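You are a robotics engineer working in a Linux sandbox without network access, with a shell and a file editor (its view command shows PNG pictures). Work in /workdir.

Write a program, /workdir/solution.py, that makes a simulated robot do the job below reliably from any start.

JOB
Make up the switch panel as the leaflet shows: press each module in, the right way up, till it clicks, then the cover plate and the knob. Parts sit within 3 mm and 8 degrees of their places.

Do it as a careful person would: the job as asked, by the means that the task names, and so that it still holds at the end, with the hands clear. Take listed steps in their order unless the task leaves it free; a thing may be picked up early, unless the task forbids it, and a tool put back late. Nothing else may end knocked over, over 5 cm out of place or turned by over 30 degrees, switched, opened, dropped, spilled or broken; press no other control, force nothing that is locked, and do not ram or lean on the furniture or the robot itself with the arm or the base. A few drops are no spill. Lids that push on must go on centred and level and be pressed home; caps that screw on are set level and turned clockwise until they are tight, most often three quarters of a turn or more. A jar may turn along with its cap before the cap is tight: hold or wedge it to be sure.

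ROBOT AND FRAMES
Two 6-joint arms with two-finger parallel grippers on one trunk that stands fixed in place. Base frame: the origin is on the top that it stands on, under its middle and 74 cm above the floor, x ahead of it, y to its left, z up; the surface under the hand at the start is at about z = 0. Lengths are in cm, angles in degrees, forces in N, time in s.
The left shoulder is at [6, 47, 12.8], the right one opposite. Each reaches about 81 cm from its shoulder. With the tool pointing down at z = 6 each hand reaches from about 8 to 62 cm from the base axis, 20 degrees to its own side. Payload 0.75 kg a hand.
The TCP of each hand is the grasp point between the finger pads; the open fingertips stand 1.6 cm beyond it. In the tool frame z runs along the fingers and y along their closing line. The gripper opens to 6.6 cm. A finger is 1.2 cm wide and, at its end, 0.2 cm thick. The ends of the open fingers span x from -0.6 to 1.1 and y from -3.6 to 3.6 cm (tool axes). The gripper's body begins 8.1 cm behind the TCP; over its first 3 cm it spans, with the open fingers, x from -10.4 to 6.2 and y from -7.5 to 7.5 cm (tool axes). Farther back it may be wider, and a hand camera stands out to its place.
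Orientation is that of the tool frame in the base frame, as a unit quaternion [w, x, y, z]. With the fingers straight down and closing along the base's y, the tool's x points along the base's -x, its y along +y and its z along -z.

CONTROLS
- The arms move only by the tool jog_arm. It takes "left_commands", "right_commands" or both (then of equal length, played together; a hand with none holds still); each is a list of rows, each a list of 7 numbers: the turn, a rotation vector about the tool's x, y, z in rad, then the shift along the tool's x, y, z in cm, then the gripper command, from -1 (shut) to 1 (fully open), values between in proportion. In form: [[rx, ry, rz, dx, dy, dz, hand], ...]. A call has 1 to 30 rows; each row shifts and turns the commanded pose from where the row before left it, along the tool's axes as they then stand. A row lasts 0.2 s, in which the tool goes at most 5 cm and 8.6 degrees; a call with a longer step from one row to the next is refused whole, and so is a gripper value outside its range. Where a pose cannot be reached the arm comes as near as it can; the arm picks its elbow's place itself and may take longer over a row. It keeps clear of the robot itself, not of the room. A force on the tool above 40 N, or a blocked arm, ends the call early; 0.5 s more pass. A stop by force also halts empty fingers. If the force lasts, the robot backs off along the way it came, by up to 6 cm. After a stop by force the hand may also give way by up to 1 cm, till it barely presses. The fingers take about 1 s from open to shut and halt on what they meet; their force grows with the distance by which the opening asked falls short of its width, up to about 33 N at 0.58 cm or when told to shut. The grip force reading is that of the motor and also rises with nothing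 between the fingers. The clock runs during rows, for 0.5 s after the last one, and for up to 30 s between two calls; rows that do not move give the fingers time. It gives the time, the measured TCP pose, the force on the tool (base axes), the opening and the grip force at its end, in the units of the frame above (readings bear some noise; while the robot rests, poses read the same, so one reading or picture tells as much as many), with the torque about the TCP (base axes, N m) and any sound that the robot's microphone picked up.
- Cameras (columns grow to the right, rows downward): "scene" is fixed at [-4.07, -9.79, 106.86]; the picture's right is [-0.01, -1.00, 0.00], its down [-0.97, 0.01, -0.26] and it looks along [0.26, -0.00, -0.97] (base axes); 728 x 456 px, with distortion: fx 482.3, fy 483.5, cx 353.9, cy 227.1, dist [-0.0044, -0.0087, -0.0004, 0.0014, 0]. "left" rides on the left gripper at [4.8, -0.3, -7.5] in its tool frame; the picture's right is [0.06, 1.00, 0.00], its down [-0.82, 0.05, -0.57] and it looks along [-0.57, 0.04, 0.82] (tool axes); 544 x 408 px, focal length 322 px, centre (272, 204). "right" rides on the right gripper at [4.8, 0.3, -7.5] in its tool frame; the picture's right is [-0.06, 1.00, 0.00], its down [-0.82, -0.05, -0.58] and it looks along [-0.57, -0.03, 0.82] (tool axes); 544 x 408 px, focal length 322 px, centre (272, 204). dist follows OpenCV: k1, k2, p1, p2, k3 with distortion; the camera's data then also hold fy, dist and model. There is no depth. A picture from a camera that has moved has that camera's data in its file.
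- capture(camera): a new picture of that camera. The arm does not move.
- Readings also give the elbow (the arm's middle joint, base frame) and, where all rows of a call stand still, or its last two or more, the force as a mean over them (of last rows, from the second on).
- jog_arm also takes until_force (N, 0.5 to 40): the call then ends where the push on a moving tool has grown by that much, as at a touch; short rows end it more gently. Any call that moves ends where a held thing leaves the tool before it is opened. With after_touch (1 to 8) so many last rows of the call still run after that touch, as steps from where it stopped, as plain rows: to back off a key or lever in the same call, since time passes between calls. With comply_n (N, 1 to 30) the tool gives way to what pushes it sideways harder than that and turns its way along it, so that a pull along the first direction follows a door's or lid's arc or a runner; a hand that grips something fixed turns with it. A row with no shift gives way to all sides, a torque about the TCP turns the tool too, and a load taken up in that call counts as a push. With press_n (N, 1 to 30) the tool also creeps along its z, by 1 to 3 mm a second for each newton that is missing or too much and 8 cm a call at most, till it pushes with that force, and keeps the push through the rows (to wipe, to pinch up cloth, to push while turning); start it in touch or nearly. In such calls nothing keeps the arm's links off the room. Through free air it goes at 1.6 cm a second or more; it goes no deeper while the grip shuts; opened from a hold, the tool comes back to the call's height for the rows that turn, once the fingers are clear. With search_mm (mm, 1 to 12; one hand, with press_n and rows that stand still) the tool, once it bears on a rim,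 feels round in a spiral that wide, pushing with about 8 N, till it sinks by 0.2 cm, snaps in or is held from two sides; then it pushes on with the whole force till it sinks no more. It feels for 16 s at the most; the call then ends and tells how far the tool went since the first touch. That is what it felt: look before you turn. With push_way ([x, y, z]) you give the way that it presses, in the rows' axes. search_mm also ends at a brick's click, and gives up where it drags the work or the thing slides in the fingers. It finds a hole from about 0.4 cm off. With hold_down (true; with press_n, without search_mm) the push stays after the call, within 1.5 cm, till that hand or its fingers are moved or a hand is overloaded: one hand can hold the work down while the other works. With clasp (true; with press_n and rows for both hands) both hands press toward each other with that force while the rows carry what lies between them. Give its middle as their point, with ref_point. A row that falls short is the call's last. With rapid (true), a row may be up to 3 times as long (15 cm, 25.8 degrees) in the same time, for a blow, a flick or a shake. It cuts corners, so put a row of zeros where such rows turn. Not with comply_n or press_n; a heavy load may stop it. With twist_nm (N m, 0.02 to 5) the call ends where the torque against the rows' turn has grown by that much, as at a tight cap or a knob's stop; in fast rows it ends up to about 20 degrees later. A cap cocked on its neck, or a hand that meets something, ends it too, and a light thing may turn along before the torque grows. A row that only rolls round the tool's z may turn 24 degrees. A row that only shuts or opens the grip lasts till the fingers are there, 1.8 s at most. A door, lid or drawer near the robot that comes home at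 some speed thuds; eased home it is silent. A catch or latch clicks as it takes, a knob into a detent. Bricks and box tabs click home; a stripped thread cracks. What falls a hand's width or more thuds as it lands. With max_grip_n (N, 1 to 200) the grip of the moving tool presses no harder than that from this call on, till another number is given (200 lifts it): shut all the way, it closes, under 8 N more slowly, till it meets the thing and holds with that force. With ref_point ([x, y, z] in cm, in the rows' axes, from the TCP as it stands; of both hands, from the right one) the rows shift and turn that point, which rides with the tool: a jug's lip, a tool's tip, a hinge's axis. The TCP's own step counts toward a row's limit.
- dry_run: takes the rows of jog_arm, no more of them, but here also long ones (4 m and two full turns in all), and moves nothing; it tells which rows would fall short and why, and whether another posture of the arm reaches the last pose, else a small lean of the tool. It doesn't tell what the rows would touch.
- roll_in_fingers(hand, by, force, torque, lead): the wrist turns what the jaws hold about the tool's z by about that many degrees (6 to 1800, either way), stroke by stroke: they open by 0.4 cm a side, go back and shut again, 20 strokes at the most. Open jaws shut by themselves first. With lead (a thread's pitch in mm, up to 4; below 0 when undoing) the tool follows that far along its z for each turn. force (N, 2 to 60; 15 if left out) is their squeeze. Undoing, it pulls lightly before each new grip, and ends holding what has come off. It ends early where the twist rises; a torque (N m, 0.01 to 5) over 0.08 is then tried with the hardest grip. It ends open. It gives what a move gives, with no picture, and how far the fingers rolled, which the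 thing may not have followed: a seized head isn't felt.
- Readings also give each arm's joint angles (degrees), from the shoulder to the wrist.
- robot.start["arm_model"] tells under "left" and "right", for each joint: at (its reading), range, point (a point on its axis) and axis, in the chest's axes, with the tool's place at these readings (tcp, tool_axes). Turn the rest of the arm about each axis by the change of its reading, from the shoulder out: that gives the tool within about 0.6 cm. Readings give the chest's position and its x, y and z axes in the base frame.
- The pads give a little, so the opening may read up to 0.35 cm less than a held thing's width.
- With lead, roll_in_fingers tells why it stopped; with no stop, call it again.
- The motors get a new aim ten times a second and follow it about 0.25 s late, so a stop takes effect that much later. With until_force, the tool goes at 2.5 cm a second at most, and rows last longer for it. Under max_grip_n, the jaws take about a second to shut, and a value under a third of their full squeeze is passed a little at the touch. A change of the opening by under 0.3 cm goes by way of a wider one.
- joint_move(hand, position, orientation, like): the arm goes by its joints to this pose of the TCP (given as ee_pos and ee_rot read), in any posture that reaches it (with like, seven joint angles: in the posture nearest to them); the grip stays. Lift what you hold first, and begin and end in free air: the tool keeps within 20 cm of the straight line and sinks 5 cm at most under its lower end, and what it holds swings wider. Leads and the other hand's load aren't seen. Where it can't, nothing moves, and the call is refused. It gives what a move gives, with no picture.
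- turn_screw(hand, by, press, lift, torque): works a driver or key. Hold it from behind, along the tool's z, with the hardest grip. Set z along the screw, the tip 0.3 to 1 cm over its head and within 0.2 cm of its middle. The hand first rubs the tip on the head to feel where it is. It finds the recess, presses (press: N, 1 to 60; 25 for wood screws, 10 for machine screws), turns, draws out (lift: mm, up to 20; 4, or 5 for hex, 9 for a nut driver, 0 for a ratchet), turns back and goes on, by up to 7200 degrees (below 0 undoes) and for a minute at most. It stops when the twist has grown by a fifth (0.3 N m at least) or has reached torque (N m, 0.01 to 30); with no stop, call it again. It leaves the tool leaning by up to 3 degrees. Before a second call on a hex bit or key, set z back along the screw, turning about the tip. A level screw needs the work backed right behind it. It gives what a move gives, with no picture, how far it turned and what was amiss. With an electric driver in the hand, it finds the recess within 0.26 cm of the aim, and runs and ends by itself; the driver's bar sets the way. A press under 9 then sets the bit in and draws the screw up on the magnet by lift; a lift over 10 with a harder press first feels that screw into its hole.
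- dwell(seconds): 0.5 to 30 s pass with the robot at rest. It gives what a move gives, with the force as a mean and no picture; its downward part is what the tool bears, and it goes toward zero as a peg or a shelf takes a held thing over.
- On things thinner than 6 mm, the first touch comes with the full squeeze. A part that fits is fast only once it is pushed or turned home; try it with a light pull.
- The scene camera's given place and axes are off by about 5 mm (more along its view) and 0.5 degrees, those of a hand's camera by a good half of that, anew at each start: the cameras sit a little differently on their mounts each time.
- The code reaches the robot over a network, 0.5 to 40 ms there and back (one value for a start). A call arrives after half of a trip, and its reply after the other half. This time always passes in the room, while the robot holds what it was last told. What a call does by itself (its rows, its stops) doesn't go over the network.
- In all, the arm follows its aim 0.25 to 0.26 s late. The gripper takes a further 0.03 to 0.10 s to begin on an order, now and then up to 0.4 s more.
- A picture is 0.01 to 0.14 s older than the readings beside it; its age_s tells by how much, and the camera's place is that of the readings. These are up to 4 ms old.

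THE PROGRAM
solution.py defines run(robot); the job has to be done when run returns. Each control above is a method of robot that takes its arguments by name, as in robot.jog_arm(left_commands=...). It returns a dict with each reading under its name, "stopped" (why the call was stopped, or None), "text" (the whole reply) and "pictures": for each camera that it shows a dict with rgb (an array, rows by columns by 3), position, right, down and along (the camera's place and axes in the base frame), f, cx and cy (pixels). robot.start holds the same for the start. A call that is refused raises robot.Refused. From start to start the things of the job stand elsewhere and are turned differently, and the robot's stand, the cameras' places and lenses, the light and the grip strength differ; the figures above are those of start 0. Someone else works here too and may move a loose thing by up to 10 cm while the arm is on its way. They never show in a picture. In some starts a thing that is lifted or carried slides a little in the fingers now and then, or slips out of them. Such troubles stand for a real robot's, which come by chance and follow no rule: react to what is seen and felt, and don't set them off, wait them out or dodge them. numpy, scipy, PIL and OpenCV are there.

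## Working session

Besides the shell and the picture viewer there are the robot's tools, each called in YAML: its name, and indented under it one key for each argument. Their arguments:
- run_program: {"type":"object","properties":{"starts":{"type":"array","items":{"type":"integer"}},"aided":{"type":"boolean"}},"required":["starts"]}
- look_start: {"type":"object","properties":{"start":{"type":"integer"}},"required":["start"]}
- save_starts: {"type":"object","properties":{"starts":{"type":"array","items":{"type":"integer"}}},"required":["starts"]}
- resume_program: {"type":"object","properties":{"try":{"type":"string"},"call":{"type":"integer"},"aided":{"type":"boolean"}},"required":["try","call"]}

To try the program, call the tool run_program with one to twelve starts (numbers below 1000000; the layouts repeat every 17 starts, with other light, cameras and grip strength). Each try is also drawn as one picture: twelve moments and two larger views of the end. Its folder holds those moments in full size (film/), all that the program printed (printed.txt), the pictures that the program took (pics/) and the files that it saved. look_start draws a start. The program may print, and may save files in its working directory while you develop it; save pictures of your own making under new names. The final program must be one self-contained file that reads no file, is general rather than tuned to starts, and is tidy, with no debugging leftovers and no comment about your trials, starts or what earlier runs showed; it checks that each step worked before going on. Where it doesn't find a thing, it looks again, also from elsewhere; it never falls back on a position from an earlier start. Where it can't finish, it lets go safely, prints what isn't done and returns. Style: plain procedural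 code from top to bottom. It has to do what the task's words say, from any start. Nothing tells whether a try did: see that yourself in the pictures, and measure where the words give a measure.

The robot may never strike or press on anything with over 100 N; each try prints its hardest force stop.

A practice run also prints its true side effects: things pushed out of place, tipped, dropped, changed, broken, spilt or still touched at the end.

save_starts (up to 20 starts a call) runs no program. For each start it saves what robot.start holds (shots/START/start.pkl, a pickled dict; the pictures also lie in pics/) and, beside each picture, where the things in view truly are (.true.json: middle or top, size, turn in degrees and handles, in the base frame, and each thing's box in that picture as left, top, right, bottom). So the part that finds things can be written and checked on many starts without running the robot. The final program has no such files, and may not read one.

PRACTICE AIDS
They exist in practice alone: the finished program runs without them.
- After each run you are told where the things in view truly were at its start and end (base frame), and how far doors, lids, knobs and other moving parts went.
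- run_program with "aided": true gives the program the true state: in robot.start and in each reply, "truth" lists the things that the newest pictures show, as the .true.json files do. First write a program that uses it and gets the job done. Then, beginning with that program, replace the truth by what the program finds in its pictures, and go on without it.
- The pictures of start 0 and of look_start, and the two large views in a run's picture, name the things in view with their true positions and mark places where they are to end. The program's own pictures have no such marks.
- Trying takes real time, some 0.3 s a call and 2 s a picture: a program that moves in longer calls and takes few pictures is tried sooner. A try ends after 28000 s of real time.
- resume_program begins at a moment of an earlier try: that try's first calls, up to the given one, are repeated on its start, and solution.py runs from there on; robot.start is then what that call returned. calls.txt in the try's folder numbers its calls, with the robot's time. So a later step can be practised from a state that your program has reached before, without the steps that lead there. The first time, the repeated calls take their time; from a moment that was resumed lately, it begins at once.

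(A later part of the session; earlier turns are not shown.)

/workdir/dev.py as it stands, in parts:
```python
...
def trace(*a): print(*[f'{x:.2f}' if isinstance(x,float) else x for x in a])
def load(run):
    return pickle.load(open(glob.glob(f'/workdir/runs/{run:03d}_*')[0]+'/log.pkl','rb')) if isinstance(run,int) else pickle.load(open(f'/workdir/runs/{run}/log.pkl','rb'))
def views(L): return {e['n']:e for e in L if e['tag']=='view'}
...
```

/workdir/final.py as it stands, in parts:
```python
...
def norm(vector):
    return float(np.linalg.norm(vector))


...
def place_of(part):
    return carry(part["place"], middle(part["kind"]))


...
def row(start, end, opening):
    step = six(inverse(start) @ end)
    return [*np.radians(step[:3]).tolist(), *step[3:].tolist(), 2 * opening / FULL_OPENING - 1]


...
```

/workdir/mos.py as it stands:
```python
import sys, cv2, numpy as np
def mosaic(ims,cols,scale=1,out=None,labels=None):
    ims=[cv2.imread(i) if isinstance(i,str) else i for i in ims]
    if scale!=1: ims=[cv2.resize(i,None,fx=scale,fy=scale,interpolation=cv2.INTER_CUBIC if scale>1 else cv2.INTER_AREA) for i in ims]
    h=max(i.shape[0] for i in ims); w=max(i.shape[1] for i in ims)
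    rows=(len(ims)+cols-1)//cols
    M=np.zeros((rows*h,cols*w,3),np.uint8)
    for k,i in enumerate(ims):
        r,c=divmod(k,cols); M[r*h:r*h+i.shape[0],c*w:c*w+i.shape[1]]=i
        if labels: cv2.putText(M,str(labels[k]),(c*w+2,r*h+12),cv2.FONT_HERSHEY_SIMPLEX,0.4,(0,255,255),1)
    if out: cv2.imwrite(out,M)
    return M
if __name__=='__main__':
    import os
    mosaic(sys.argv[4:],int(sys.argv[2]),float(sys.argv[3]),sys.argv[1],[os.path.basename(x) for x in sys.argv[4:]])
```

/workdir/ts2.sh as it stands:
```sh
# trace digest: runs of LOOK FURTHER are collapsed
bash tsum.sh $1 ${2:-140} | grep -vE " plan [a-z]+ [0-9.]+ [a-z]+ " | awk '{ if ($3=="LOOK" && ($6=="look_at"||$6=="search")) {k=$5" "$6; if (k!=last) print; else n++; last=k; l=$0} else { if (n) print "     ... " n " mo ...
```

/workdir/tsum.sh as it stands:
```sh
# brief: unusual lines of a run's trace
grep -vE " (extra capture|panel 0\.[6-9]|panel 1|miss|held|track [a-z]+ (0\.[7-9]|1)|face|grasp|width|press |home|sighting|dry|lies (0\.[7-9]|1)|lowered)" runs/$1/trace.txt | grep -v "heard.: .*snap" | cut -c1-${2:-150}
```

run_program:
  starts: [310,311,312,313,314,315,316,317,318,319,320,322]
  aided: false

```text
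start 310: the program ran to its end; ended at 1112 s after 658 calls; force stops 0; side effects: none; picture: runs/039_start310/film.png
truly, at the start (base frame, cm): plain rocker module middle [17.4, 8.0, 1.7], turned 1.0 degrees; plain rocker module middle [24.3, -25.3, 1.7], turned 111.0 degrees; plain rocker module middle [32.6, 24.7, 1.7], turned 92.0 degrees; plain rocker module middle [39.5, 16.2, 1.7], turned 83.0 degrees; red-lit rocker module middle [11.7, -20.6, 1.8], turned -166.0 degrees; blank module middle [22.9, 32.2, 1.5], turned 18.0 degrees; fan regulator module middle [42.6, 5.9, 2.1], turned 106.0 degrees; black charger module middle [21.9, 21.0, 1.5], turned -97.0 degrees; amber lamp module middle [19.0, -40.7, 1.7], turned -141.0 degrees; red-lit rocker module middle [6.7, 10.8, 1.8], turned 65.0 degrees; socket module middle [31.2, 13.7, 1.5], turned -96.0 degrees; red-lit rocker module middle [28.5, -49.8, 1.8], turned 25.0 degrees; socket module middle [42.0, 26.1, 1.5], turned 158.0 degrees; grey regulator knob middle [29.7, 29.2, 0.8], turned 107.0 degrees; white cover plate middle [37.6, -33.4, 2.0], turned -88.0 degrees; leaflet middle [60.3, -7.1, 13.3], turned -95.0 degrees
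truly, at the end (base frame, cm): plain rocker module middle [31.2, -3.9, 4.7], turned -90.0 degrees; plain rocker module middle [31.2, -1.6, 4.7], turned -90.0 degrees; plain rocker module middle [31.2, 0.6, 4.7], turned -90.0 degrees; plain rocker module middle [31.2, 2.9, 4.7], turned -90.0 degrees; red-lit rocker module middle [31.2, -6.1, 4.8], turned -90.0 degrees; blank module middle [31.2, -8.4, 4.5], turned -90.0 degrees; fan regulator module middle [31.1, -11.8, 5.1], turned -90.0 degrees; black charger module middle [23.9, 2.9, 4.5], turned -90.0 degrees; amber lamp module middle [23.9, 0.6, 4.7], turned -90.0 degrees; red-lit rocker module middle [23.9, -8.4, 4.8], turned -90.0 degrees; socket module middle [23.8, -5.0, 4.5], turned -90.0 degrees; red-lit rocker module middle [23.9, -1.6, 4.8], turned -90.0 degrees; socket module middle [23.9, -11.7, 4.5], turned -90.0 degrees; grey regulator knob middle [31.1, -11.8, 6.9], turned -6.0 degrees; white cover plate middle [27.5, -5.0, 5.6], turned 90.0 degrees; beech plate rest middle [37.6, -33.4, 0.8], turned -88.0 degrees
wall 1242 cpu 45 sim 1112 calls 658

start 311: the program ran to its end; ended at 943 s after 570 calls; force stops 0; side effects: none; picture: runs/039_start311/film.png
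truly, at the start (base frame, cm): plain rocker module middle [12.4, 3.9, 1.7], turned 66.0 degrees; plain rocker module middle [25.5, -31.3, 1.7], turned 92.0 degrees; plain rocker module middle [33.3, 20.4, 1.7], turned 3.0 degrees; plain rocker module middle [42.8, 5.5, 1.7], turned -173.0 degrees; red-lit rocker module middle [16.8, -28.0, 1.8], turned -19.0 degrees; blank module middle [23.4, 8.8, 1.5], turned -160.0 degrees; fan regulator module middle [40.6, -1.7, 2.1], turned 29.0 degrees; black charger module middle [34.7, 11.5, 1.5], turned -144.0 degrees; red-lit rocker module middle [11.6, -3.1, 1.8], turned 173.0 degrees; socket module middle [30.6, 2.6, 1.5], turned -95.0 degrees; red-lit rocker module middle [27.0, -53.7, 1.8], turned 65.0 degrees; socket module middle [43.7, 15.8, 1.5], turned -107.0 degrees; grey regulator knob middle [11.0, 18.4, 0.8], turned -133.0 degrees; white cover plate middle [39.5, -37.2, 2.0], turned -89.0 degrees; leaflet middle [60.4, -13.9, 13.3], turned -87.0 degrees; beech plate rest middle [39.5, -37.2, 0.8], turned -89.0 degrees
truly, at the end (base frame, cm): plain rocker module middle [31.2, -9.4, 4.7], turned -90.0 degrees; plain rocker module middle [31.2, -7.1, 4.8], turned -90.0 degrees; plain rocker module middle [31.2, -11.6, 4.7], turned -90.0 degrees; plain rocker module middle [31.2, -13.9, 4.7], turned -90.0 degrees; red-lit rocker module middle [23.9, -18.4, 4.8], turned -90.0 degrees; blank module middle [31.2, -18.4, 4.5], turned -90.0 degrees; fan regulator module middle [31.1, -21.8, 5.1], turned -90.0 degrees; black charger module middle [23.9, -7.1, 4.5], turned -90.0 degrees; amber lamp module middle [23.9, -9.4, 4.7], turned -90.0 degrees; red-lit rocker module middle [23.9, -11.6, 4.8], turned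 -90.0 degrees; socket module middle [23.8, -15.0, 4.5], turned -90.0 degrees; red-lit rocker module middle [31.2, -16.1, 4.8], turned -90.0 degrees; socket module middle [23.9, -21.7, 4.5], turned -90.0 degrees; grey regulator knob middle [31.1, -21.8, 6.9], turned 127.0 degrees; white cover plate middle [27.5, -15.0, 5.6], turned 90.0 degrees; beech plate rest middle [39.5, -37.2, 0.8], turned -89.0 degrees
wall 1051 cpu 42 sim 943 calls 570

start 312: the program ran to its end; ended at 1035 s after 771 calls; force stops 0; side effects: none; picture: runs/039_start312/film.png
truly, at the start (base frame, cm): plain rocker module middle [12.0, -7.4, 1.7], turned 130.0 degrees; plain rocker module middle [11.6, -26.1, 1.7], turned -158.0 degrees; plain rocker module middle [28.7, 13.6, 1.7], turned 91.0 degrees; plain rocker module middle [41.4, 7.6, 1.7], turned 160.0 degrees; red-lit rocker module middle [17.2, -29.5, 1.8], turned -28.0 degrees; blank module middle [16.1, 7.8, 1.5], turned -148.0 degrees; fan regulator module middle [41.6, -5.0, 2.1], turned 156.0 degrees; black charger module middle [23.8, 8.5, 1.5], turned 58.0 degrees; amber lamp module middle [18.8, -36.3, 1.7], turned -25.0 degrees; red-lit rocker module middle [14.0, 1.5, 1.8], turned -115.0 degrees; socket module middle [31.6, 5.1, 1.5], turned -93.0 degrees; red-lit rocker module middle [19.4, -57.0, 1.8], turned 48.0 degrees; socket module middle [53.3, 7.5, 1.5], turned 71.0 degrees; grey regulator knob middle [26.6, 26.7, 0.8], turned 115.0 degrees; white cover plate middle [35.4, -46.7, 2.0], turned -88.0 degrees; leaflet middle [56.5, -19.1, 13.3], turned -89.0 degrees
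truly, at the end (base frame, cm): plain rocker module middle [31.2, -9.4, 4.8], turned -90.0 degrees; plain rocker module middle [31.2, -7.1, 4.7], turned -90.0 degrees; plain rocker module middle [31.2, -13.9, 4.7], turned -90.0 degrees; plain rocker module middle [31.2, -11.6, 4.8], turned -90.0 degrees; red-lit rocker module middle [23.9, -11.6, 4.8], turned -90.0 degrees; blank module middle [31.2, -18.4, 4.5], turned -90.0 degrees; fan regulator module middle [31.1, -21.8, 5.1], turned -90.0 degrees; black charger module middle [23.9, -7.1, 4.5], turned -90.0 degrees; amber lamp module middle [23.9, -9.4, 4.8], turned -90.0 degrees; red-lit rocker module middle [31.2, -16.1, 4.8], turned -90.0 degrees; socket module middle [23.8, -15.0, 4.5], turned -90.0 degrees; red-lit rocker module middle [23.9, -18.4, 4.8], turned -90.0 degrees; socket module middle [23.9, -21.8, 4.5], turned -90.0 degrees; grey regulator knob middle [31.1, -21.8, 6.9], turned 54.0 degrees; white cover plate middle [27.5, -15.0, 5.6], turned 90.0 degrees; beech plate rest middle [35.4, -46.7, 0.8], turned -88.0 degrees
wall 1156 cpu 53 sim 1035 calls 771

start 313: the program ran to its end; ended at 1009 s after 607 calls; force stops 0; side effects: none; picture: runs/039_start313/film.png
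truly, at the start (base frame, cm): plain rocker module middle [12.9, 0.8, 1.7], turned 22.0 degrees; plain rocker module middle [4.6, -27.6, 1.7], turned -43.0 degrees; plain rocker module middle [28.6, 25.1, 1.7], turned 47.0 degrees; plain rocker module middle [48.0, 16.9, 1.7], turned -79.0 degrees; red-lit rocker module middle [14.8, -28.0, 1.8], turned -41.0 degrees; blank module middle [28.9, 14.2, 1.5], turned -127.0 degrees; fan regulator module middle [38.4, 5.9, 2.1], turned 176.0 degrees; black charger module middle [35.4, 18.4, 1.5], turned 69.0 degrees; amber lamp module middle [21.3, -33.3, 1.7], turned 157.0 degrees; red-lit rocker module middle [18.3, 14.2, 1.8], turned -171.0 degrees; socket module middle [30.5, 8.0, 1.5], turned -94.0 degrees; red-lit rocker module middle [22.1, -52.3, 1.8], turned -85.0 degrees; socket module middle [37.7, 25.5, 1.5], turned 98.0 degrees; grey regulator knob middle [20.8, 24.8, 0.8], turned 110.0 degrees; white cover plate middle [34.8, -36.8, 2.0], turned -96.0 degrees; leaflet middle [58.2, -14.8, 13.3], turned -92.0 degrees
truly, at the end (base frame, cm): plain rocker module middle [31.2, -4.4, 4.8], turned -90.0 degrees; plain rocker module middle [31.2, -2.1, 4.7], turned -90.0 degrees; plain rocker module middle [31.2, -8.9, 4.7], turned -90.0 degrees; plain rocker module middle [31.2, -6.6, 4.8], turned -90.0 degrees; red-lit rocker module middle [31.1, -11.1, 4.9], turned -91.0 degrees; blank module middle [31.2, -13.4, 4.5], turned -90.0 degrees; fan regulator module middle [31.1, -16.8, 5.1], turned -90.0 degrees; black charger module middle [23.9, -2.1, 4.5], turned -90.0 degrees; amber lamp module middle [23.9, -4.4, 4.8], turned 90.0 degrees; red-lit rocker module middle [23.9, -6.6, 4.8], turned -90.0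 degrees; socket module middle [23.8, -10.0, 4.5], turned -90.0 degrees; red-lit rocker module middle [23.9, -13.4, 4.9], turned -90.0 degrees; socket module middle [23.8, -16.7, 4.5], turned -90.0 degrees; grey regulator knob middle [31.1, -16.8, 6.9], turned -112.0 degrees; white cover plate middle [27.5, -10.0, 5.6], turned 90.0 degrees; beech plate rest middle [34.8, -36.8, 0.8], turned -96.0 degrees
wall 1093 cpu 45 sim 1009 calls 607

start 314: the program ran to its end; ended at 1270 s after 954 calls; force stops 0; side effects: none; picture: runs/039_start314/film.png
truly, at the start (base frame, cm): plain rocker module middle [22.0, 8.0, 1.7], turned 176.0 degrees; plain rocker module middle [7.0, -34.8, 1.7], turned -11.0 degrees; plain rocker module middle [15.0, 24.2, 1.7], turned -119.0 degrees; plain rocker module middle [36.6, 17.5, 1.7], turned 84.0 degrees; red-lit rocker module middle [2.5, -20.8, 1.8], turned 90.0 degrees; blank module middle [22.8, 19.4, 1.5], turned -87.0 degrees; fan regulator module middle [39.0, 9.0, 2.1], turned -63.0 degrees; black charger module middle [29.3, 11.6, 1.5], turned 172.0 degrees; amber lamp module middle [12.8, -29.4, 1.7], turned -116.0 degrees; red-lit rocker module middle [3.3, 11.4, 1.8], turned 65.0 degrees; socket module middle [37.7, -1.3, 1.5], turned -174.0 degrees; red-lit rocker module middle [-4.0, -37.4, 1.8], turned -179.0 degrees; socket module middle [35.3, 24.9, 1.5], turned 171.0 degrees; grey regulator knob middle [8.8, 17.4, 0.8], turned -133.0 degrees; white cover plate middle [29.2, -35.7, 2.0], turned -87.0 degrees; beech plate rest middle [29.2, -35.7, 0.8], turned -87.0 degrees
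truly, at the end (base frame, cm): plain rocker module middle [26.2, -4.4, 4.7], turned -90.0 degrees; plain rocker module middle [26.2, -8.9, 4.7], turned -90.0 degrees; plain rocker module middle [26.2, -2.1, 4.7], turned -90.0 degrees; plain rocker module middle [26.2, -6.6, 4.7], turned -90.0 degrees; red-lit rocker module middle [18.9, -6.6, 4.8], turned -90.0 degrees; blank module middle [26.2, -13.4, 4.5], turned -90.0 degrees; fan regulator module middle [26.1, -16.8, 5.1], turned -90.0 degrees; black charger module middle [18.9, -2.1, 4.5], turned -90.0 degrees; amber lamp module middle [18.9, -4.4, 4.7], turned -90.0 degrees; red-lit rocker module middle [26.2, -11.1, 4.8], turned -90.0 degrees; socket module middle [18.9, -10.0, 4.5], turned -90.0 degrees; red-lit rocker module middle [18.8, -13.4, 4.8], turned -90.0 degrees; socket module middle [18.9, -16.7, 4.5], turned -90.0 degrees; grey regulator knob middle [26.1, -16.8, 6.9], turned 143.0 degrees; white cover plate middle [22.5, -10.0, 5.6], turned 90.0 degrees; beech plate rest middle [29.2, -35.7, 0.8], turned -87.0 degrees
wall 1341 cpu 53 sim 1270 calls 954

start 315: the program ran to its end; ended at 1011 s after 889 calls; force stops 0; side effects: none; picture: runs/039_start315/film.png
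truly, at the start (base frame, cm): plain rocker module middle [11.9, 5.3, 1.7], turned 150.0 degrees; plain rocker module middle [8.1, -20.3, 1.7], turned 7.0 degrees; plain rocker module middle [27.8, 30.3, 1.7], turned -168.0 degrees; plain rocker module middle [53.8, 15.8, 1.7], turned -137.0 degrees; red-lit rocker module middle [6.5, -11.3, 1.8], turned -86.0 degrees; blank module middle [17.9, 21.0, 1.5], turned -177.0 degrees; fan regulator module middle [37.4, 16.6, 2.1], turned 80.0 degrees; black charger module middle [25.0, 21.4, 1.5], turned -109.0 degrees; amber lamp module middle [23.3, -36.8, 1.7], turned -75.0 degrees; red-lit rocker module middle [13.4, 13.0, 1.8], turned 70.0 degrees; socket module middle [26.0, 12.4, 1.5], turned -103.0 degrees; red-lit rocker module middle [10.0, -33.4, 1.8], turned -6.0 degrees; socket module middle [38.5, 30.5, 1.5], turned 94.0 degrees; grey regulator knob middle [30.6, 37.3, 0.8], turned -80.0 degrees; white cover plate middle [37.7, -33.6, 2.0], turned -88.0 degrees; leaflet middle [60.5, -12.7, 13.3], turned -84.0 degrees
truly, at the end (base frame, cm): plain rocker module middle [31.2, -1.6, 4.8], turned -90.0 degrees; plain rocker module middle [31.2, 0.6, 4.7], turned -90.0 degrees; plain rocker module middle [31.2, 2.9, 4.8], turned -90.0 degrees; plain rocker module middle [31.2, -3.9, 4.7], turned -90.0 degrees; red-lit rocker module middle [31.2, -6.1, 4.8], turned -90.0 degrees; blank module middle [31.2, -8.4, 4.5], turned 90.0 degrees; fan regulator module middle [31.1, -11.8, 5.1], turned -90.0 degrees; black charger module middle [23.9, 2.9, 4.5], turned -90.0 degrees; amber lamp module middle [23.9, 0.6, 4.7], turned -90.0 degrees; red-lit rocker module middle [23.9, -1.6, 4.8], turned -90.0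 degrees; socket module middle [23.8, -5.0, 4.5], turned -90.0 degrees; red-lit rocker module middle [23.9, -8.4, 4.8], turned -90.0 degrees; socket module middle [23.9, -11.7, 4.5], turned -90.0 degrees; grey regulator knob middle [31.1, -11.8, 6.9], turned 130.0 degrees; white cover plate middle [27.5, -5.0, 5.6], turned 90.0 degrees; beech plate rest middle [37.7, -33.6, 0.8], turned -88.0 degrees
wall 1245 cpu 51 sim 1011 calls 889

start 316: the program ran to its end; ended at 1161 s after 654 calls; force stops 0; side effects: none; picture: runs/039_start316/film.png
truly, at the start (base frame, cm): plain rocker module middle [11.8, 0.2, 1.7], turned -75.0 degrees; plain rocker module middle [15.7, -21.3, 1.7], turned 136.0 degrees; plain rocker module middle [26.3, 35.4, 1.7], turned -143.0 degrees; plain rocker module middle [29.4, 25.9, 1.7], turned -105.0 degrees; red-lit rocker module middle [23.2, -19.9, 1.8], turned -41.0 degrees; blank module middle [4.8, 15.8, 1.5], turned -135.0 degrees; fan regulator module middle [41.5, 6.6, 2.1], turned -94.0 degrees; black charger module middle [35.6, 22.2, 1.5], turned -156.0 degrees; amber lamp module middle [11.5, -28.1, 1.7], turned -88.0 degrees; red-lit rocker module middle [13.0, 18.3, 1.8], turned -133.0 degrees; socket module middle [29.5, 13.1, 1.5], turned -91.0 degrees; red-lit rocker module middle [6.7, -35.2, 1.8], turned -111.0 degrees; socket module middle [42.3, 27.1, 1.5], turned 129.0 degrees; grey regulator knob middle [11.1, 25.0, 0.8], turned -112.0 degrees; white cover plate middle [34.4, -36.5, 2.0], turned -85.0 degrees; beech plate rest middle [34.4, -36.5, 0.8], turned -85.0 degrees
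truly, at the end (base frame, cm): plain rocker module middle [31.2, -1.6, 4.8], turned -90.0 degrees; plain rocker module middle [31.2, 0.6, 4.7], turned -90.0 degrees; plain rocker module middle [31.2, 2.9, 4.8], turned -90.0 degrees; plain rocker module middle [31.2, -3.9, 4.8], turned -90.0 degrees; red-lit rocker module middle [31.2, -6.1, 4.8], turned -90.0 degrees; blank module middle [31.2, -8.4, 4.5], turned -90.0 degrees; fan regulator module middle [31.1, -11.8, 5.1], turned -90.0 degrees; black charger module middle [23.9, 2.9, 4.5], turned -90.0 degrees; amber lamp module middle [23.9, 0.6, 4.7], turned -90.0 degrees; red-lit rocker module middle [23.9, -1.7, 4.8], turned -90.0 degrees; socket module middle [23.8, -5.0, 4.5], turned -90.0 degrees; red-lit rocker module middle [23.9, -8.4, 4.9], turned -90.0 degrees; socket module middle [23.9, -11.7, 4.5], turned -90.0 degrees; grey regulator knob middle [31.1, -11.8, 6.9], turned -43.0 degrees; white cover plate middle [27.5, -5.0, 5.6], turned 90.0 degrees; beech plate rest middle [34.4, -36.5, 0.8], turned -85.0 degrees
wall 1268 cpu 92 sim 1161 calls 654

start 317: the program ran to its end; ended at 1379 s after 738 calls; force stops 0; side effects: none; picture: runs/039_start317/film.png
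truly, at the start (base frame, cm): plain rocker module middle [12.9, 21.2, 1.7], turned -103.0 degrees; plain rocker module middle [23.1, -13.7, 1.7], turned 125.0 degrees; plain rocker module middle [35.2, 40.4, 1.7], turned -174.0 degrees; plain rocker module middle [47.1, 31.2, 1.7], turned 112.0 degrees; red-lit rocker module middle [7.9, -4.7, 1.8], turned 11.0 degrees; blank module middle [24.9, 33.0, 1.5], turned -60.0 degrees; fan regulator module middle [41.7, 23.8, 2.1], turned -78.0 degrees; black charger module middle [20.7, 22.8, 1.5], turned -73.0 degrees; amber lamp module middle [9.5, -26.2, 1.7], turned -94.0 degrees; red-lit rocker module middle [11.7, 27.4, 1.8], turned 66.0 degrees; socket module middle [33.7, 20.3, 1.5], turned -168.0 degrees; red-lit rocker module middle [23.7, -34.6, 1.8], turned 37.0 degrees; socket module middle [45.8, 40.6, 1.5], turned -79.0 degrees; grey regulator knob middle [23.1, 39.4, 0.8], turned 154.0 degrees; white cover plate middle [36.6, -18.8, 2.0], turned -93.0 degrees; beech plate rest middle [36.6, -18.8, 0.8], turned -93.0 degrees
truly, at the end (base frame, cm): plain rocker module middle [31.2, 12.9, 4.8], turned -90.0 degrees; plain rocker module middle [31.2, 6.1, 4.8], turned -90.0 degrees; plain rocker module middle [31.2, 10.6, 4.7], turned -90.0 degrees; plain rocker module middle [31.2, 8.4, 4.7], turned -90.0 degrees; red-lit rocker module middle [23.9, 1.6, 4.8], turned -90.0 degrees; blank module middle [31.2, 1.6, 4.5], turned -90.0 degrees; fan regulator module middle [31.1, -1.7, 5.1], turned -90.0 degrees; black charger module middle [23.9, 12.9, 4.5], turned -90.0 degrees; amber lamp module middle [23.9, 10.6, 4.8], turned -90.0 degrees; red-lit rocker module middle [31.2, 3.9, 4.8], turned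 -90.0 degrees; socket module middle [23.8, -1.8, 4.5], turned -90.0 degrees; red-lit rocker module middle [23.9, 8.4, 4.8], turned -90.0 degrees; socket module middle [23.9, 5.0, 4.5], turned -89.0 degrees; grey regulator knob middle [31.1, -1.7, 6.9], turned 125.0 degrees; white cover plate middle [27.5, 5.0, 5.6], turned -90.0 degrees; beech plate rest middle [36.6, -18.8, 0.8], turned -93.0 degrees
wall 1385 cpu 132 sim 1379 calls 738

start 318: the program ran to its end; ended at 963 s after 888 calls; force stops 0; side effects: none; picture: runs/039_start318/film.png
truly, at the start (base frame, cm): plain rocker module middle [19.5, 23.7, 1.7], turned -26.0 degrees; plain rocker module middle [6.5, -15.4, 1.7], turned -51.0 degrees; plain rocker module middle [20.4, 39.9, 1.7], turned -81.0 degrees; plain rocker module middle [32.6, 27.6, 1.7], turned -113.0 degrees; red-lit rocker module middle [3.2, -8.9, 1.8], turned -48.0 degrees; blank module middle [3.8, 30.3, 1.5], turned -13.0 degrees; fan regulator module middle [32.7, 8.9, 2.1], turned -18.0 degrees; black charger module middle [21.6, 31.7, 1.5], turned -81.0 degrees; amber lamp module middle [7.9, -31.5, 1.7], turned 10.0 degrees; red-lit rocker module middle [11.9, 23.9, 1.8], turned 64.0 degrees; socket module middle [32.8, 18.5, 1.5], turned -124.0 degrees; red-lit rocker module middle [-3.6, -33.7, 1.8], turned 54.0 degrees; socket module middle [28.2, 33.4, 1.5], turned -178.0 degrees; grey regulator knob middle [29.6, 39.9, 0.8], turned -26.0 degrees; white cover plate middle [25.1, -21.4, 2.0], turned -71.0 degrees; beech plate rest middle [25.1, -21.4, 0.8], turned -71.0 degrees
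truly, at the end (base frame, cm): plain rocker module middle [21.2, 12.9, 4.7], turned -90.0 degrees; plain rocker module middle [21.2, 8.4, 4.8], turned -90.0 degrees; plain rocker module middle [21.2, 6.1, 4.7], turned -90.0 degrees; plain rocker module middle [21.2, 10.6, 4.7], turned -90.0 degrees; red-lit rocker module middle [13.9, 8.4, 4.8], turned -90.0 degrees; blank module middle [21.2, 1.6, 4.6], turned -90.0 degrees; fan regulator module middle [21.1, -1.8, 5.1], turned -90.0 degrees; black charger module middle [13.9, 12.9, 4.5], turned -90.0 degrees; amber lamp module middle [13.9, 10.6, 4.7], turned 90.0 degrees; red-lit rocker module middle [21.1, 3.9, 4.9], turned -90.0 degrees; socket module middle [13.8, -1.7, 4.5], turned -90.0 degrees; red-lit rocker module middle [13.8, 1.7, 4.9], turned -90.0 degrees; socket module middle [13.8, 5.0, 4.5], turned -90.0 degrees; grey regulator knob middle [21.2, -1.8, 6.9], turned -143.0 degrees; white cover plate middle [17.5, 5.0, 5.6], turned -90.0 degrees; beech plate rest middle [25.1, -21.4, 0.8], turned -71.0 degrees
wall 1134 cpu 52 sim 963 calls 888

start 319: the program ran to its end; ended at 1005 s after 588 calls; force stops 0; side effects: none; picture: runs/039_start319/film.png
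truly, at the start (base frame, cm): plain rocker module middle [5.0, 10.7, 1.7], turned 73.0 degrees; plain rocker module middle [5.2, -13.5, 1.7], turned 63.0 degrees; plain rocker module middle [23.9, 32.3, 1.7], turned 52.0 degrees; plain rocker module middle [36.0, 25.1, 1.7], turned -121.0 degrees; red-lit rocker module middle [22.8, -23.4, 1.8], turned 64.0 degrees; blank module middle [14.9, 26.7, 1.5], turned -159.0 degrees; fan regulator module middle [35.9, 11.0, 2.1], turned -87.0 degrees; black charger module middle [23.8, 24.9, 1.5], turned 31.0 degrees; amber lamp module middle [0.7, -29.4, 1.7], turned 92.0 degrees; red-lit rocker module middle [13.4, 16.6, 1.8], turned 54.0 degrees; socket module middle [21.7, 15.6, 1.5], turned 166.0 degrees; red-lit rocker module middle [21.8, -33.8, 1.8], turned -56.0 degrees; socket module middle [41.4, 34.3, 1.5], turned 121.0 degrees; grey regulator knob middle [-0.2, 27.6, 0.8], turned -167.0 degrees; white cover plate middle [38.8, -32.2, 2.0], turned -88.0 degrees; beech plate rest middle [38.8, -32.2, 0.8], turned -88.0 degrees
truly, at the end (base frame, cm): plain rocker module middle [26.2, -1.6, 4.8], turned -90.0 degrees; plain rocker module middle [26.2, 0.6, 4.7], turned -90.0 degrees; plain rocker module middle [26.2, 2.9, 4.7], turned -90.0 degrees; plain rocker module middle [26.2, -3.9, 4.8], turned -90.0 degrees; red-lit rocker module middle [18.9, -8.4, 4.9], turned -90.0 degrees; blank module middle [26.2, -8.4, 4.5], turned 90.0 degrees; fan regulator module middle [26.1, -11.8, 5.1], turned -90.0 degrees; black charger module middle [18.9, 2.9, 4.5], turned -90.0 degrees; amber lamp module middle [18.9, 0.6, 4.8], turned 90.0 degrees; red-lit rocker module middle [18.9, -1.6, 4.8], turned -90.0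 degrees; socket module middle [18.9, -5.0, 4.5], turned -90.0 degrees; red-lit rocker module middle [26.2, -6.1, 4.8], turned -90.0 degrees; socket module middle [18.9, -11.8, 4.5], turned -90.0 degrees; grey regulator knob middle [26.1, -11.8, 6.9], turned -69.0 degrees; white cover plate middle [22.5, -5.0, 5.6], turned 90.0 degrees; beech plate rest middle [38.8, -32.2, 0.8], turned -88.0 degrees
wall 1108 cpu 49 sim 1005 calls 588

start 320: the program ran to its end; ended at 877 s after 531 calls; force stops 0; side effects: none; picture: runs/039_start320/film.png
truly, at the start (base frame, cm): plain rocker module middle [0.8, 14.1, 1.7], turned 57.0 degrees; plain rocker module middle [26.0, -12.0, 1.7], turned -11.0 degrees; plain rocker module middle [31.7, 40.6, 1.7], turned 96.0 degrees; plain rocker module middle [50.8, 25.5, 1.7], turned -83.0 degrees; red-lit rocker module middle [12.1, -3.0, 1.8], turned -83.0 degrees; blank module middle [7.4, 21.7, 1.5], turned 110.0 degrees; fan regulator module middle [46.8, 16.6, 2.1], turned -93.0 degrees; black charger module middle [29.4, 32.2, 1.5], turned -66.0 degrees; amber lamp module middle [12.6, -14.6, 1.7], turned 118.0 degrees; red-lit rocker module middle [20.4, 26.1, 1.8], turned -177.0 degrees; socket module middle [30.7, 22.8, 1.5], turned -105.0 degrees; red-lit rocker module middle [22.2, -30.3, 1.8], turned -123.0 degrees; socket module middle [46.8, 37.4, 1.5], turned 51.0 degrees; grey regulator knob middle [19.7, 34.7, 0.8], turned 167.0 degrees; white cover plate middle [38.3, -20.2, 2.0], turned -95.0 degrees; beech plate rest middle [38.3, -20.2, 0.8], turned -95.0 degrees
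truly, at the end (base frame, cm): plain rocker module middle [31.2, 10.6, 4.8], turned -90.0 degrees; plain rocker module middle [31.2, 6.1, 4.8], turned -90.0 degrees; plain rocker module middle [31.2, 12.9, 4.8], turned -90.0 degrees; plain rocker module middle [31.2, 8.4, 4.7], turned -90.0 degrees; red-lit rocker module middle [23.9, 8.4, 4.8], turned -90.0 degrees; blank module middle [31.2, 1.6, 4.5], turned 90.0 degrees; fan regulator module middle [31.1, -1.7, 5.1], turned -90.0 degrees; black charger module middle [23.9, 12.9, 4.5], turned -90.0 degrees; amber lamp module middle [23.9, 10.6, 4.8], turned 90.0 degrees; red-lit rocker module middle [31.2, 3.9, 4.8], turned -90.0 degrees; socket module middle [23.9, -1.7, 4.5], turned -90.0 degrees; red-lit rocker module middle [23.9, 1.6, 4.8], turned -90.0 degrees; socket module middle [23.8, 5.0, 4.5], turned -90.0 degrees; grey regulator knob middle [31.1, -1.7, 6.9], turned 137.0 degrees; white cover plate middle [27.5, 5.0, 5.6], turned -90.0 degrees; beech plate rest middle [38.3, -20.2, 0.8], turned -95.0 degrees
wall 973 cpu 43 sim 877 calls 531

start 322: the program ran to its end; ended at 1052 s after 838 calls; force stops 0; side effects: none; picture: runs/039_start322/film.png
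truly, at the start (base frame, cm): plain rocker module middle [6.2, 9.2, 1.7], turned 44.0 degrees; plain rocker module middle [21.8, -33.3, 1.7], turned 126.0 degrees; plain rocker module middle [16.7, 22.5, 1.7], turned -57.0 degrees; plain rocker module middle [41.4, 10.1, 1.7], turned -121.0 degrees; red-lit rocker module middle [8.0, -18.5, 1.8], turned 23.0 degrees; blank module middle [23.0, 31.3, 1.5], turned 62.0 degrees; fan regulator module middle [42.6, -6.2, 2.1], turned -76.0 degrees; black charger module middle [42.7, 20.6, 1.5], turned 14.0 degrees; amber lamp module middle [5.4, -33.3, 1.7], turned 67.0 degrees; red-lit rocker module middle [27.3, 21.3, 1.8], turned 16.0 degrees; socket module middle [26.8, 12.1, 1.5], turned 8.0 degrees; red-lit rocker module middle [20.6, -45.4, 1.8], turned 63.0 degrees; socket module middle [33.9, 32.5, 1.5], turned 78.0 degrees; grey regulator knob middle [11.7, 34.3, 0.8], turned 39.0 degrees; white cover plate middle [37.9, -33.9, 2.0], turned -101.0 degrees; beech plate rest middle [37.9, -33.9, 0.8], turned -101.0 degrees
truly, at the end (base frame, cm): plain rocker module middle [31.2, -3.9, 4.8], turned -90.0 degrees; plain rocker module middle [31.2, -1.6, 4.7], turned -90.0 degrees; plain rocker module middle [31.2, 2.9, 4.7], turned -90.0 degrees; plain rocker module middle [31.2, 0.6, 4.8], turned -90.0 degrees; red-lit rocker module middle [31.2, -6.1, 4.8], turned -90.0 degrees; blank module middle [31.1, -8.4, 4.6], turned 90.0 degrees; fan regulator module middle [31.1, -11.8, 5.1], turned -90.0 degrees; black charger module middle [23.9, 2.9, 4.6], turned -90.0 degrees; amber lamp module middle [23.9, 0.7, 4.8], turned -90.0 degrees; red-lit rocker module middle [23.9, -1.6, 4.8], turned -90.0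 degrees; socket module middle [23.8, -11.7, 4.5], turned -90.0 degrees; red-lit rocker module middle [23.9, -8.4, 4.8], turned -90.0 degrees; socket module middle [23.8, -5.0, 4.5], turned -90.0 degrees; grey regulator knob middle [31.1, -11.8, 6.9], turned -138.0 degrees; white cover plate middle [27.5, -5.0, 5.6], turned -90.0 degrees; beech plate rest middle [37.9, -33.9, 0.8], turned -101.0 degrees
wall 1261 cpu 50 sim 1052 calls 838
```

```bash
cd /workdir; cat > ts3.sh <<'EOF'
for d in $(ls runs | grep "^$1_"); do echo "== $d"; bash ts2.sh $d 130 | grep -vE "STEP|frame|errors|cover 0|parts \[|track [a-z]+ 0\.[6]|lies 0.[56]" | awk '{ if ($3=="LOOK" && $6=="unseen") {n++} else { if (n) print "   ... " n " unseen looks"; n=0; print} }' | head -${2:-30}; done
EOF
bash ts3.sh 039
```

```text
== 039_start310
 614 1036.5 SLID 0.38 0.99 [-0.46 -0.8  -0.07  0.15  0.    0.65]
== 039_start311
 336  588.2 track amber 0.00 [ 0.41 -0.94  0.55  0.24  0.14  0.05]
 553  919.7 panel 0.56 [-0.   -0.06 -0.04 -0.05  0.    0.01]
== 039_start312
 731  975.0 track knob 0.00 [ 2.41 -0.32  2.7   0.17  0.59  0.21]
== 039_start313
== 039_start314
 206  297.4 SLID 0.58 0.69 [-0.2   6.31  0.32 -0.01 -0.    0.14]
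 778 1009.4 extra jog_arm {'heard': 'pop'}
== 039_start315
== 039_start316
 143  266.8 track plain 0.10 [ 2.42  1.95 -3.08  1.01  1.57  1.01]
 143  266.8 LOOK FURTHER plain survey 0
 430  736.3 LOOK FURTHER red survey 0
 517  877.9 SLID 0.28 0.96 [-0.49 -0.51 -0.42  0.23  0.01  0.35]
 586 1007.1 FOUND cover 457.65 0.89 [26.57 -4.01  5.85] [-2.13  1.86 90.81]
 594 1053.3 rubbed [-0.25 -0.47  0.15]
 604 1071.3 rubbed [ 0.04 -0.65 -0.32]
== 039_start317
 206  361.6 LOOK FURTHER blank survey 0
 208  365.1 LOOK FURTHER blank look_at [ 10.15 -25.21   1.67]
     ... 4 more, last  219  390.9 LOOK FURTHER blank look_at [29.55 43.58  1.68]
 447  738.4 LOOK FURTHER socket survey 0
 449  743.8 LOOK FURTHER socket look_at [34.06 20.96  1.55]
 451  747.9 LOOK FURTHER socket survey 45
 454  753.2 LOOK FURTHER socket survey -45
 460  775.5 track socket 0.31 [ 0.31  0.61 -6.56  0.06 -0.12  0.05]
   ... 69 unseen looks
 626 1177.1 LOOK FURTHER socket search [24.08 10.1   5.2 ]
== 039_start318
 291  348.5 track blank 0.02 [ 1.41  0.4   2.08 -0.11  0.4   0.02]
 291  348.5 LOOK FURTHER blank survey 0
 857  910.6 track knob 0.11 [ 1.9   2.45  5.83 -1.08  0.54  0.15]
== 039_start319
 115  234.5 SLID 0.62 0.80 [ 0.05  3.05 -0.13  0.01 -0.    0.06]
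 322  565.5 LOOK FURTHER amber survey 0
 559  955.1 SLID 0.61 0.87 [-0.03 -2.61 -0.04  0.03  0.   -0.16]
== 039_start320
 147  280.2 SLID 0.22 0.76 [ -0.29 -15.7    0.03  -0.04   0.     0.18]
 169  313.4 SLID 0.40 0.79 [ 0.96  7.59 -0.16  0.01 -0.01 -0.11]
== 039_start322
```

```bash
cd /workdir && awk '$1>=505 && $1<=612' runs/039_start316/trace.txt | cut -c1-150; echo; awk '$1>=440 && $1<=465 || $1>=620 && $1<=665' runs/039_start317/trace.txt | cut -c1-190; grep "parts \[" runs/039_start317/trace.txt | cut -c1-420
```

```text
 505  856.2 track cover 1.00 [ 0.55 -0.67  1.06  0.71  0.07 -0.25]
 507  858.5 track cover 1.00 [-0.27  0.75 -0.2   0.04  0.02 -0.05]
 510  864.5 grasp [ 0.1   0.08 -0.03]
 511  865.4 width 2.58 2.70
 513  868.3 held 1.00 0.99 [ 0.48 -0.18  0.39 -0.04  0.02 -0.  ]
 513  868.3 plan cover 5.05 right held 2.70 [ 0.48  0.18  0.39  0.2  -0.02  1.38] [26.55 -4.55  7.25] 1
 517  877.9 SLID 0.28 0.96 [-0.49 -0.51 -0.42  0.23  0.01  0.35]
 517  877.9 panel 0.90 [ 0.06  0.13 -0.05 -0.01 -0.05 -0.02]
 517  877.9 miss [-1.1   1.06  0.93  0.02 -0.33  4.68]
 523  888.1 held 1.00 1.00 [ 0.03  0.   -0.02  0.    0.   -0.  ]
 523  888.1 panel 0.84 [ 0.07  0.15 -0.29 -0.02 -0.06 -0.02]
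 523  888.1 miss [0.22 0.23 0.26 0.06 0.05 0.03]
 525  890.5 held 1.00 1.00 [ 0.02  0.04 -0.02 -0.   -0.   -0.  ]
 525  890.5 panel 0.80 [ 0.1   0.15 -0.25 -0.   -0.04 -0.04]
 525  890.5 lowered [ 0.14 -0.15  1.13  0.13 -0.15  1.13] [-0.15 -0.48  0.22]
 529  895.2 panel 0.98 [-0.16 -0.03 -0.06  0.07 -0.07  0.06]
 529  895.2 lies 1.00 [-0.1   2.14  0.3   0.2   0.03  0.29]
 533  902.1 press 8 [0.05 0.11 0.12]
 534  904.0 press 14 [0.07 0.13 0.11]
 535  906.0 press 18 [0.07 0.17 0.11]
 540  912.0 panel 0.98 [-0.13 -0.02  0.01  0.04 -0.07  0.07]
 540  912.0 lies 1.00 [0.04 2.08 0.27 0.26 0.01 0.28]
 544  918.9 press 8 [0.03 0.02 0.13]
 545  920.9 press 14 [0.05 0.04 0.13]
 546  922.8 press 18 [0.05 0.08 0.11]
 551  928.8 panel 0.98 [-0.11 -0.01 -0.04  0.04 -0.06  0.07]
 551  928.8 lies 1.00 [-0.03  2.18  0.2   0.33 -0.    0.27]
 555  935.7 press 8 [0.01 0.04 0.15]
 556  937.6 press 14 [0.01 0.07 0.14]
 557  939.5 press 18 [0.02 0.1  0.14]
 562  945.6 panel 0.98 [-0.15 -0.02 -0.05  0.03 -0.07  0.07]
 562  945.6 lies 1.00 [-0.01  2.17  0.11  0.44 -0.01  0.26]
 566  952.5 press 8 [-0.04  0.08  0.14]
 567  954.4 press 14 [-0.03  0.12  0.13]
 568  956.3 press 18 [-0.03  0.15  0.14]
 573  962.4 panel 0.98 [-0.16 -0.02 -0.04  0.04 -0.09  0.05]
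 573  962.4 lies 1.00 [-0.    2.25  0.07  0.53 -0.01  0.26]
 575  967.5 cover 0.12 0.39 [ -0.     0.01 -90.07  24.61  -8.05   1.6 ]
 575  967.5 parts [('knob', 10.0, 25.0), ('plain', -8.0, -61.0)]
 577  974.5 cover 0.07 0.40 [  0.     0.01 -89.21  28.36  -1.44   1.59]
 580  984.7 cover 0.07 0.25 [   0.01    0.01 -176.89   29.73  -34.95    1.6 ]
 583  997.1 cover 0.06 0.21 [  0.     0.    -2.58   7.02 -11.4    1.6 ]
 586 1007.1 cover 0.09 0.25 [ -0.01   0.02 -95.62  38.    -6.54   1.59]
 586 1007.1 FOUND cover 457.65 0.89 [26.57 -4.01  5.85] [-2.13  1.86 90.81]
 588 1039.1 panel 0.87 [ 0.2   0.14 -0.04  0.04 -0.05  0.03]
 588 1039.1 lies 0.97 [ 0.18 -2.85  0.09 -0.51  0.02  0.29]
 592 1046.0 press 3 [-0.09 -0.02  0.13]
 593 1047.9 press 4 [-0.09 -0.02  0.14]
 594 1053.3 rubbed [-0.25 -0.47  0.15]
 598 1057.2 panel 0.87 [ 0.21  0.13 -0.13  0.04 -0.06  0.02]
 598 1057.2 lies 0.99 [ 0.07 -2.63  0.12 -0.27 -0.05  0.33]
 602 1064.0 press 3 [0.04 0.09 0.12]
 603 1066.0 press 4 [0.03 0.1  0.13]
 604 1071.3 extra jog_arm {'heard': 'snap'}
 604 1071.3 rubbed [ 0.04 -0.65 -0.32]
 608 1075.2 panel 0.87 [ 0.26  0.09  0.01  0.05 -0.03  0.02]
 608 1075.2 lies 0.97 [ 0.09 -0.4   0.09 -0.01 -0.05 -0.12]
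 608 1075.2 STEP knob
 608 1075.2 plan knob 10.25 left [10.16 25.41] 2.36 [ -31.28   -8.38 -147.15    0.17    0.1     1.92] [ 30.29 -11.25   6.6 ] 5
 611 1086.7 track knob 0.86 [ 0.21 -0.36  2.   -0.03 -0.02 -0.07]

 440  728.6 press 8 [ 0.17 -0.14 -0.67]
 441  730.5 press 14 [ 0.23 -0.1  -1.27]
 442  732.5 extra jog_arm {'heard': 'snap'}
 442  732.5 press 20 [ 0.14 -0.05 -1.41]
 447  738.4 panel 0.93 [ 0.43  0.12 -0.21 -0.02 -0.02  0.03]
 447  738.4 home 1.00 [-0.11  0.16  0.34  0.03  0.01 -0.01]
 447  738.4 STEP socket
 447  738.4 LOOK FURTHER socket survey 0
 449  743.8 cover 0.55 0.86 [ -0.01   0.05 -93.23  36.64 -18.02   1.59]
 449  743.8 parts [('cover', 37.0, -18.0), ('knob', 24.0, 39.0), ('blank', 34.0, 21.0)]
 449  743.8 LOOK FURTHER socket look_at [34.06 20.96  1.55]
 451  747.9 LOOK FURTHER socket survey 45
 454  753.2 cover 0.57 0.86 [ -0.01   0.05 -93.32  36.64 -18.01   1.59]
 454  753.2 parts [('cover', 37.0, -18.0), ('knob', 24.0, 39.0), ('blank', 34.0, 21.0)]
 454  753.2 LOOK FURTHER socket survey -45
 457  764.9 cover 0.55 0.85 [ -0.01   0.05 -93.24  36.64 -18.01   1.59]
 457  764.9 parts [('cover', 37.0, -18.0), ('knob', 24.0, 39.0), ('blank', 34.0, 21.0), ('socket', 27.0, -66.0)]
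 457  764.9 plan socket 36.71 right [ 26.6  -66.28] 3.60 [  0.   132.     0.     0.41   0.     0.16] [  4.3  -14.     2.11] None
 460  775.5 track socket 0.31 [ 0.31  0.61 -6.56  0.06 -0.12  0.05]
 460  775.5 LOOK FURTHER socket unseen [40.   6.   1.5] 615
 463  785.3 LOOK FURTHER socket unseen [16.   6.   1.5] 596
 465  788.4 LOOK FURTHER socket unseen [28.  -9.   1.5] 582
 620 1169.2 LOOK FURTHER socket unseen [ 40.  -57.    1.5] 7
 622 1172.1 LOOK FURTHER socket unseen [ 31.  -60.    1.5] 5
 624 1174.3 LOOK FURTHER socket unseen [ 49.  -60.    1.5] 4
 626 1177.1 LOOK FURTHER socket search [24.08 10.1   5.2 ]
 637 1207.0 plan socket 7.85 left [34.35 20.51] 4.50 [ 0.   -0.    0.    0.28  0.    3.42] [24.52 -1.65  4.4 ] 0
 640 1239.7 track socket 1.00 [-0.01  0.07 -0.13 -0.09 -0.08  0.05]
 642 1241.8 track socket 0.95 [ 0.14 -0.43  0.12  0.01  0.03  0.04]
 642 1241.8 face socket 1.10
 644 1245.8 grasp [ 0.01 -0.03 -0.02]
 645 1247.2 width 4.39 4.50
 647 1249.9 held 0.94 0.94 [ 0.06  0.04  0.04  0.01 -0.02 -0.02]
 647 1249.9 plan socket 5.01 left held 4.50 [ 0.06 -0.04  0.04  0.29  0.02  3.44] [24.52 -1.65  4.4 ] 0
 649 1253.8 held 0.94 0.94 [ 0.02  0.03 -0.04  0.01 -0.   -0.  ]
 649 1253.8 panel 0.92 [ 0.3   0.24  0.1  -0.05 -0.04 -0.  ]
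 649 1253.8 miss [ 0.94  0.36 -0.16 -0.11  0.23  3.36]
 651 1255.7 held 0.95 0.96 [ 0.06  0.   -0.02  0.01 -0.   -0.  ]
 651 1255.7 panel 0.89 [ 0.13  0.35  0.06 -0.03 -0.02  0.02]
 651 1255.7 miss [ 0.26 -0.02 -0.1   0.01 -0.06  0.08]
 653 1258.7 held 0.95 0.95 [ 0.05  0.06  0.02  0.01 -0.    0.  ]
 653 1258.7 panel 0.82 [ 0.09  0.23  0.16 -0.   -0.04  0.02]
 653 1258.7 lowered [0.01 0.01 1.88 0.06 0.03 1.88] [-0.3   0.9  -0.24]
 655 1260.5 held 0.96 0.97 [ 0.05  0.06 -0.01  0.01 -0.    0.  ]
 655 1260.5 panel 0.91 [ 0.01  0.34  0.15 -0.02 -0.04 -0.02]
 655 1260.5 lowered [-0.08 -0.02  1.52 -0.    0.    1.52] [-0.34  1.47 -0.12]
 659 1265.5 panel 0.87 [-0.03  0.19 -0.28 -0.06  0.01  0.  ]
 659 1265.5 home 0.99 [ 0.04  0.55  0.26  0.07  0.01 -0.01]
 664 1274.1 extra jog_arm {'heard': 'snap'}
 664 1274.1 press 8 [ 0.04 -0.25  0.04]
  41   96.1 parts [('cover', 37.0, -18.0), ('plain', 14.0, 21.0), ('socket', 47.0, 40.0), ('socket', 34.0, 20.0), ('plain', 36.0, 40.0), ('regulator', 42.0, 24.0), ('red', 24.0, -33.0), ('red', 9.0, -4.0), ('red', 13.0, 27.0), ('plain', 24.0, -13.0), ('plain', 48.0, 31.0), ('amber', 10.0, -25.0), ('charger', 22.0, 23.0), ('knob', 24.0, 39.0), ('charger', 30.0, 44.0)]
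 208  365.1 parts [('cover', 37.0, -18.0), ('red', 9.0, -5.0), ('socket', 46.0, 41.0), ('charger', 21.0, 23.0), ('knob', 24.0, 40.0), ('regulator', 42.0, 24.0), ('socket', 34.0, 20.0), ('red', 24.0, -33.0), ('amber', 10.0, -25.0), ('charger', 30.0, 44.0)]
 449  743.8 parts [('cover', 37.0, -18.0), ('knob', 24.0, 39.0), ('blank', 34.0, 21.0)]
 454  753.2 parts [('cover', 37.0, -18.0), ('knob', 24.0, 39.0), ('blank', 34.0, 21.0)]
 457  764.9 parts [('cover', 37.0, -18.0), ('knob', 24.0, 39.0), ('blank', 34.0, 21.0), ('socket', 27.0, -66.0)]
```

```bash
cd /workdir && cat > t88.py <<'EOF'
exec(open("dev.py").read())
L=load("039_start317"); V=views(L); last=None; ims=[]
ns=sorted(V)
for a,n in zip(ns,ns[1:]):
    if V[n]["job"] is None: continue
    job=pickle.loads(V[n]["job"])
    s=[(p["kind"],place_of(p).round(1).tolist(),round(p["blur"],3),round(p.get("share",0),2),round(p.get("shown",0),2),round(p["place"][2,2],2)) for p in job["parts"] if norm(place_of(p)[:2]-(34,20.5))<3]
    if s!=last: print("after view",a,V[a]["hand"],s); last=s
EOF
python3 t88.py; cat > t89.py <<'EOF'
import glob,re,numpy as np,cv2
for f in sorted(glob.glob("runs/03[0-9]_*/trace.txt")):
    step=None; row=[]
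    for l in open(f):
        w=l.replace("["," ").replace("]"," ").split()
        if len(w)>3 and w[2]=="STEP": step=w[3]
        if step=="cover" and len(w)>3:
            if w[2]=="lies":
                v=list(map(float,w[4:10])); row.append(f"{v[5]+abs(np.radians(v[0]))*7.77+abs(np.radians(v[1]))*10.37:.2f}")
            if w[2]=="rubbed": row.append("rub")
            if "snap" in l: row.append("SNAP")
    print(f[5:17],*row[:12])
EOF
python3 t89.py | awk '{print}' | column -c 200
```

```text
after view 3 None []
after view 39 right [('socket', [34.5, 20.1, 1.7], np.float64(0.702), 0.82, 0.81, np.float64(1.0))]
after view 41 None [('socket', [34.4, 20.1, 1.7], np.float64(0.631), 0.88, 0.81, np.float64(1.0))]
after view 208 None [('socket', [34.5, 20.1, 1.7], np.float64(0.631), 0.88, 0.81, np.float64(1.0))]
after view 219 left [('socket', [34.4, 20.3, 1.5], np.float64(0.228), 0.91, 0.82, np.float64(1.0))]
after view 223 left [('socket', [34.4, 20.4, 1.7], np.float64(0.265), 0.96, 0.61, np.float64(1.0))]
after view 256 left [('blank', [34.1, 21.0, 1.5], np.float64(0.15), 0.74, 0.99, np.float64(1.0))]
after view 629 left [('socket', [34.4, 20.4, 1.6], np.float64(0.095), 0.98, 1.0, np.float64(1.0))]
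after view 631 left [('socket', [34.4, 20.6, 1.6], np.float64(0.109), 0.98, 0.98, np.float64(1.0))]
after view 637 left [('socket', [34.4, 20.5, 1.6], np.float64(0.106), 0.99, 1.0, np.float64(1.0))]
after view 640 left [('socket', [34.3, 20.4, 1.7], np.float64(0.106), 1.0, 1.0, np.float64(1.0))]
after view 642 left []bash: column: command not found
```

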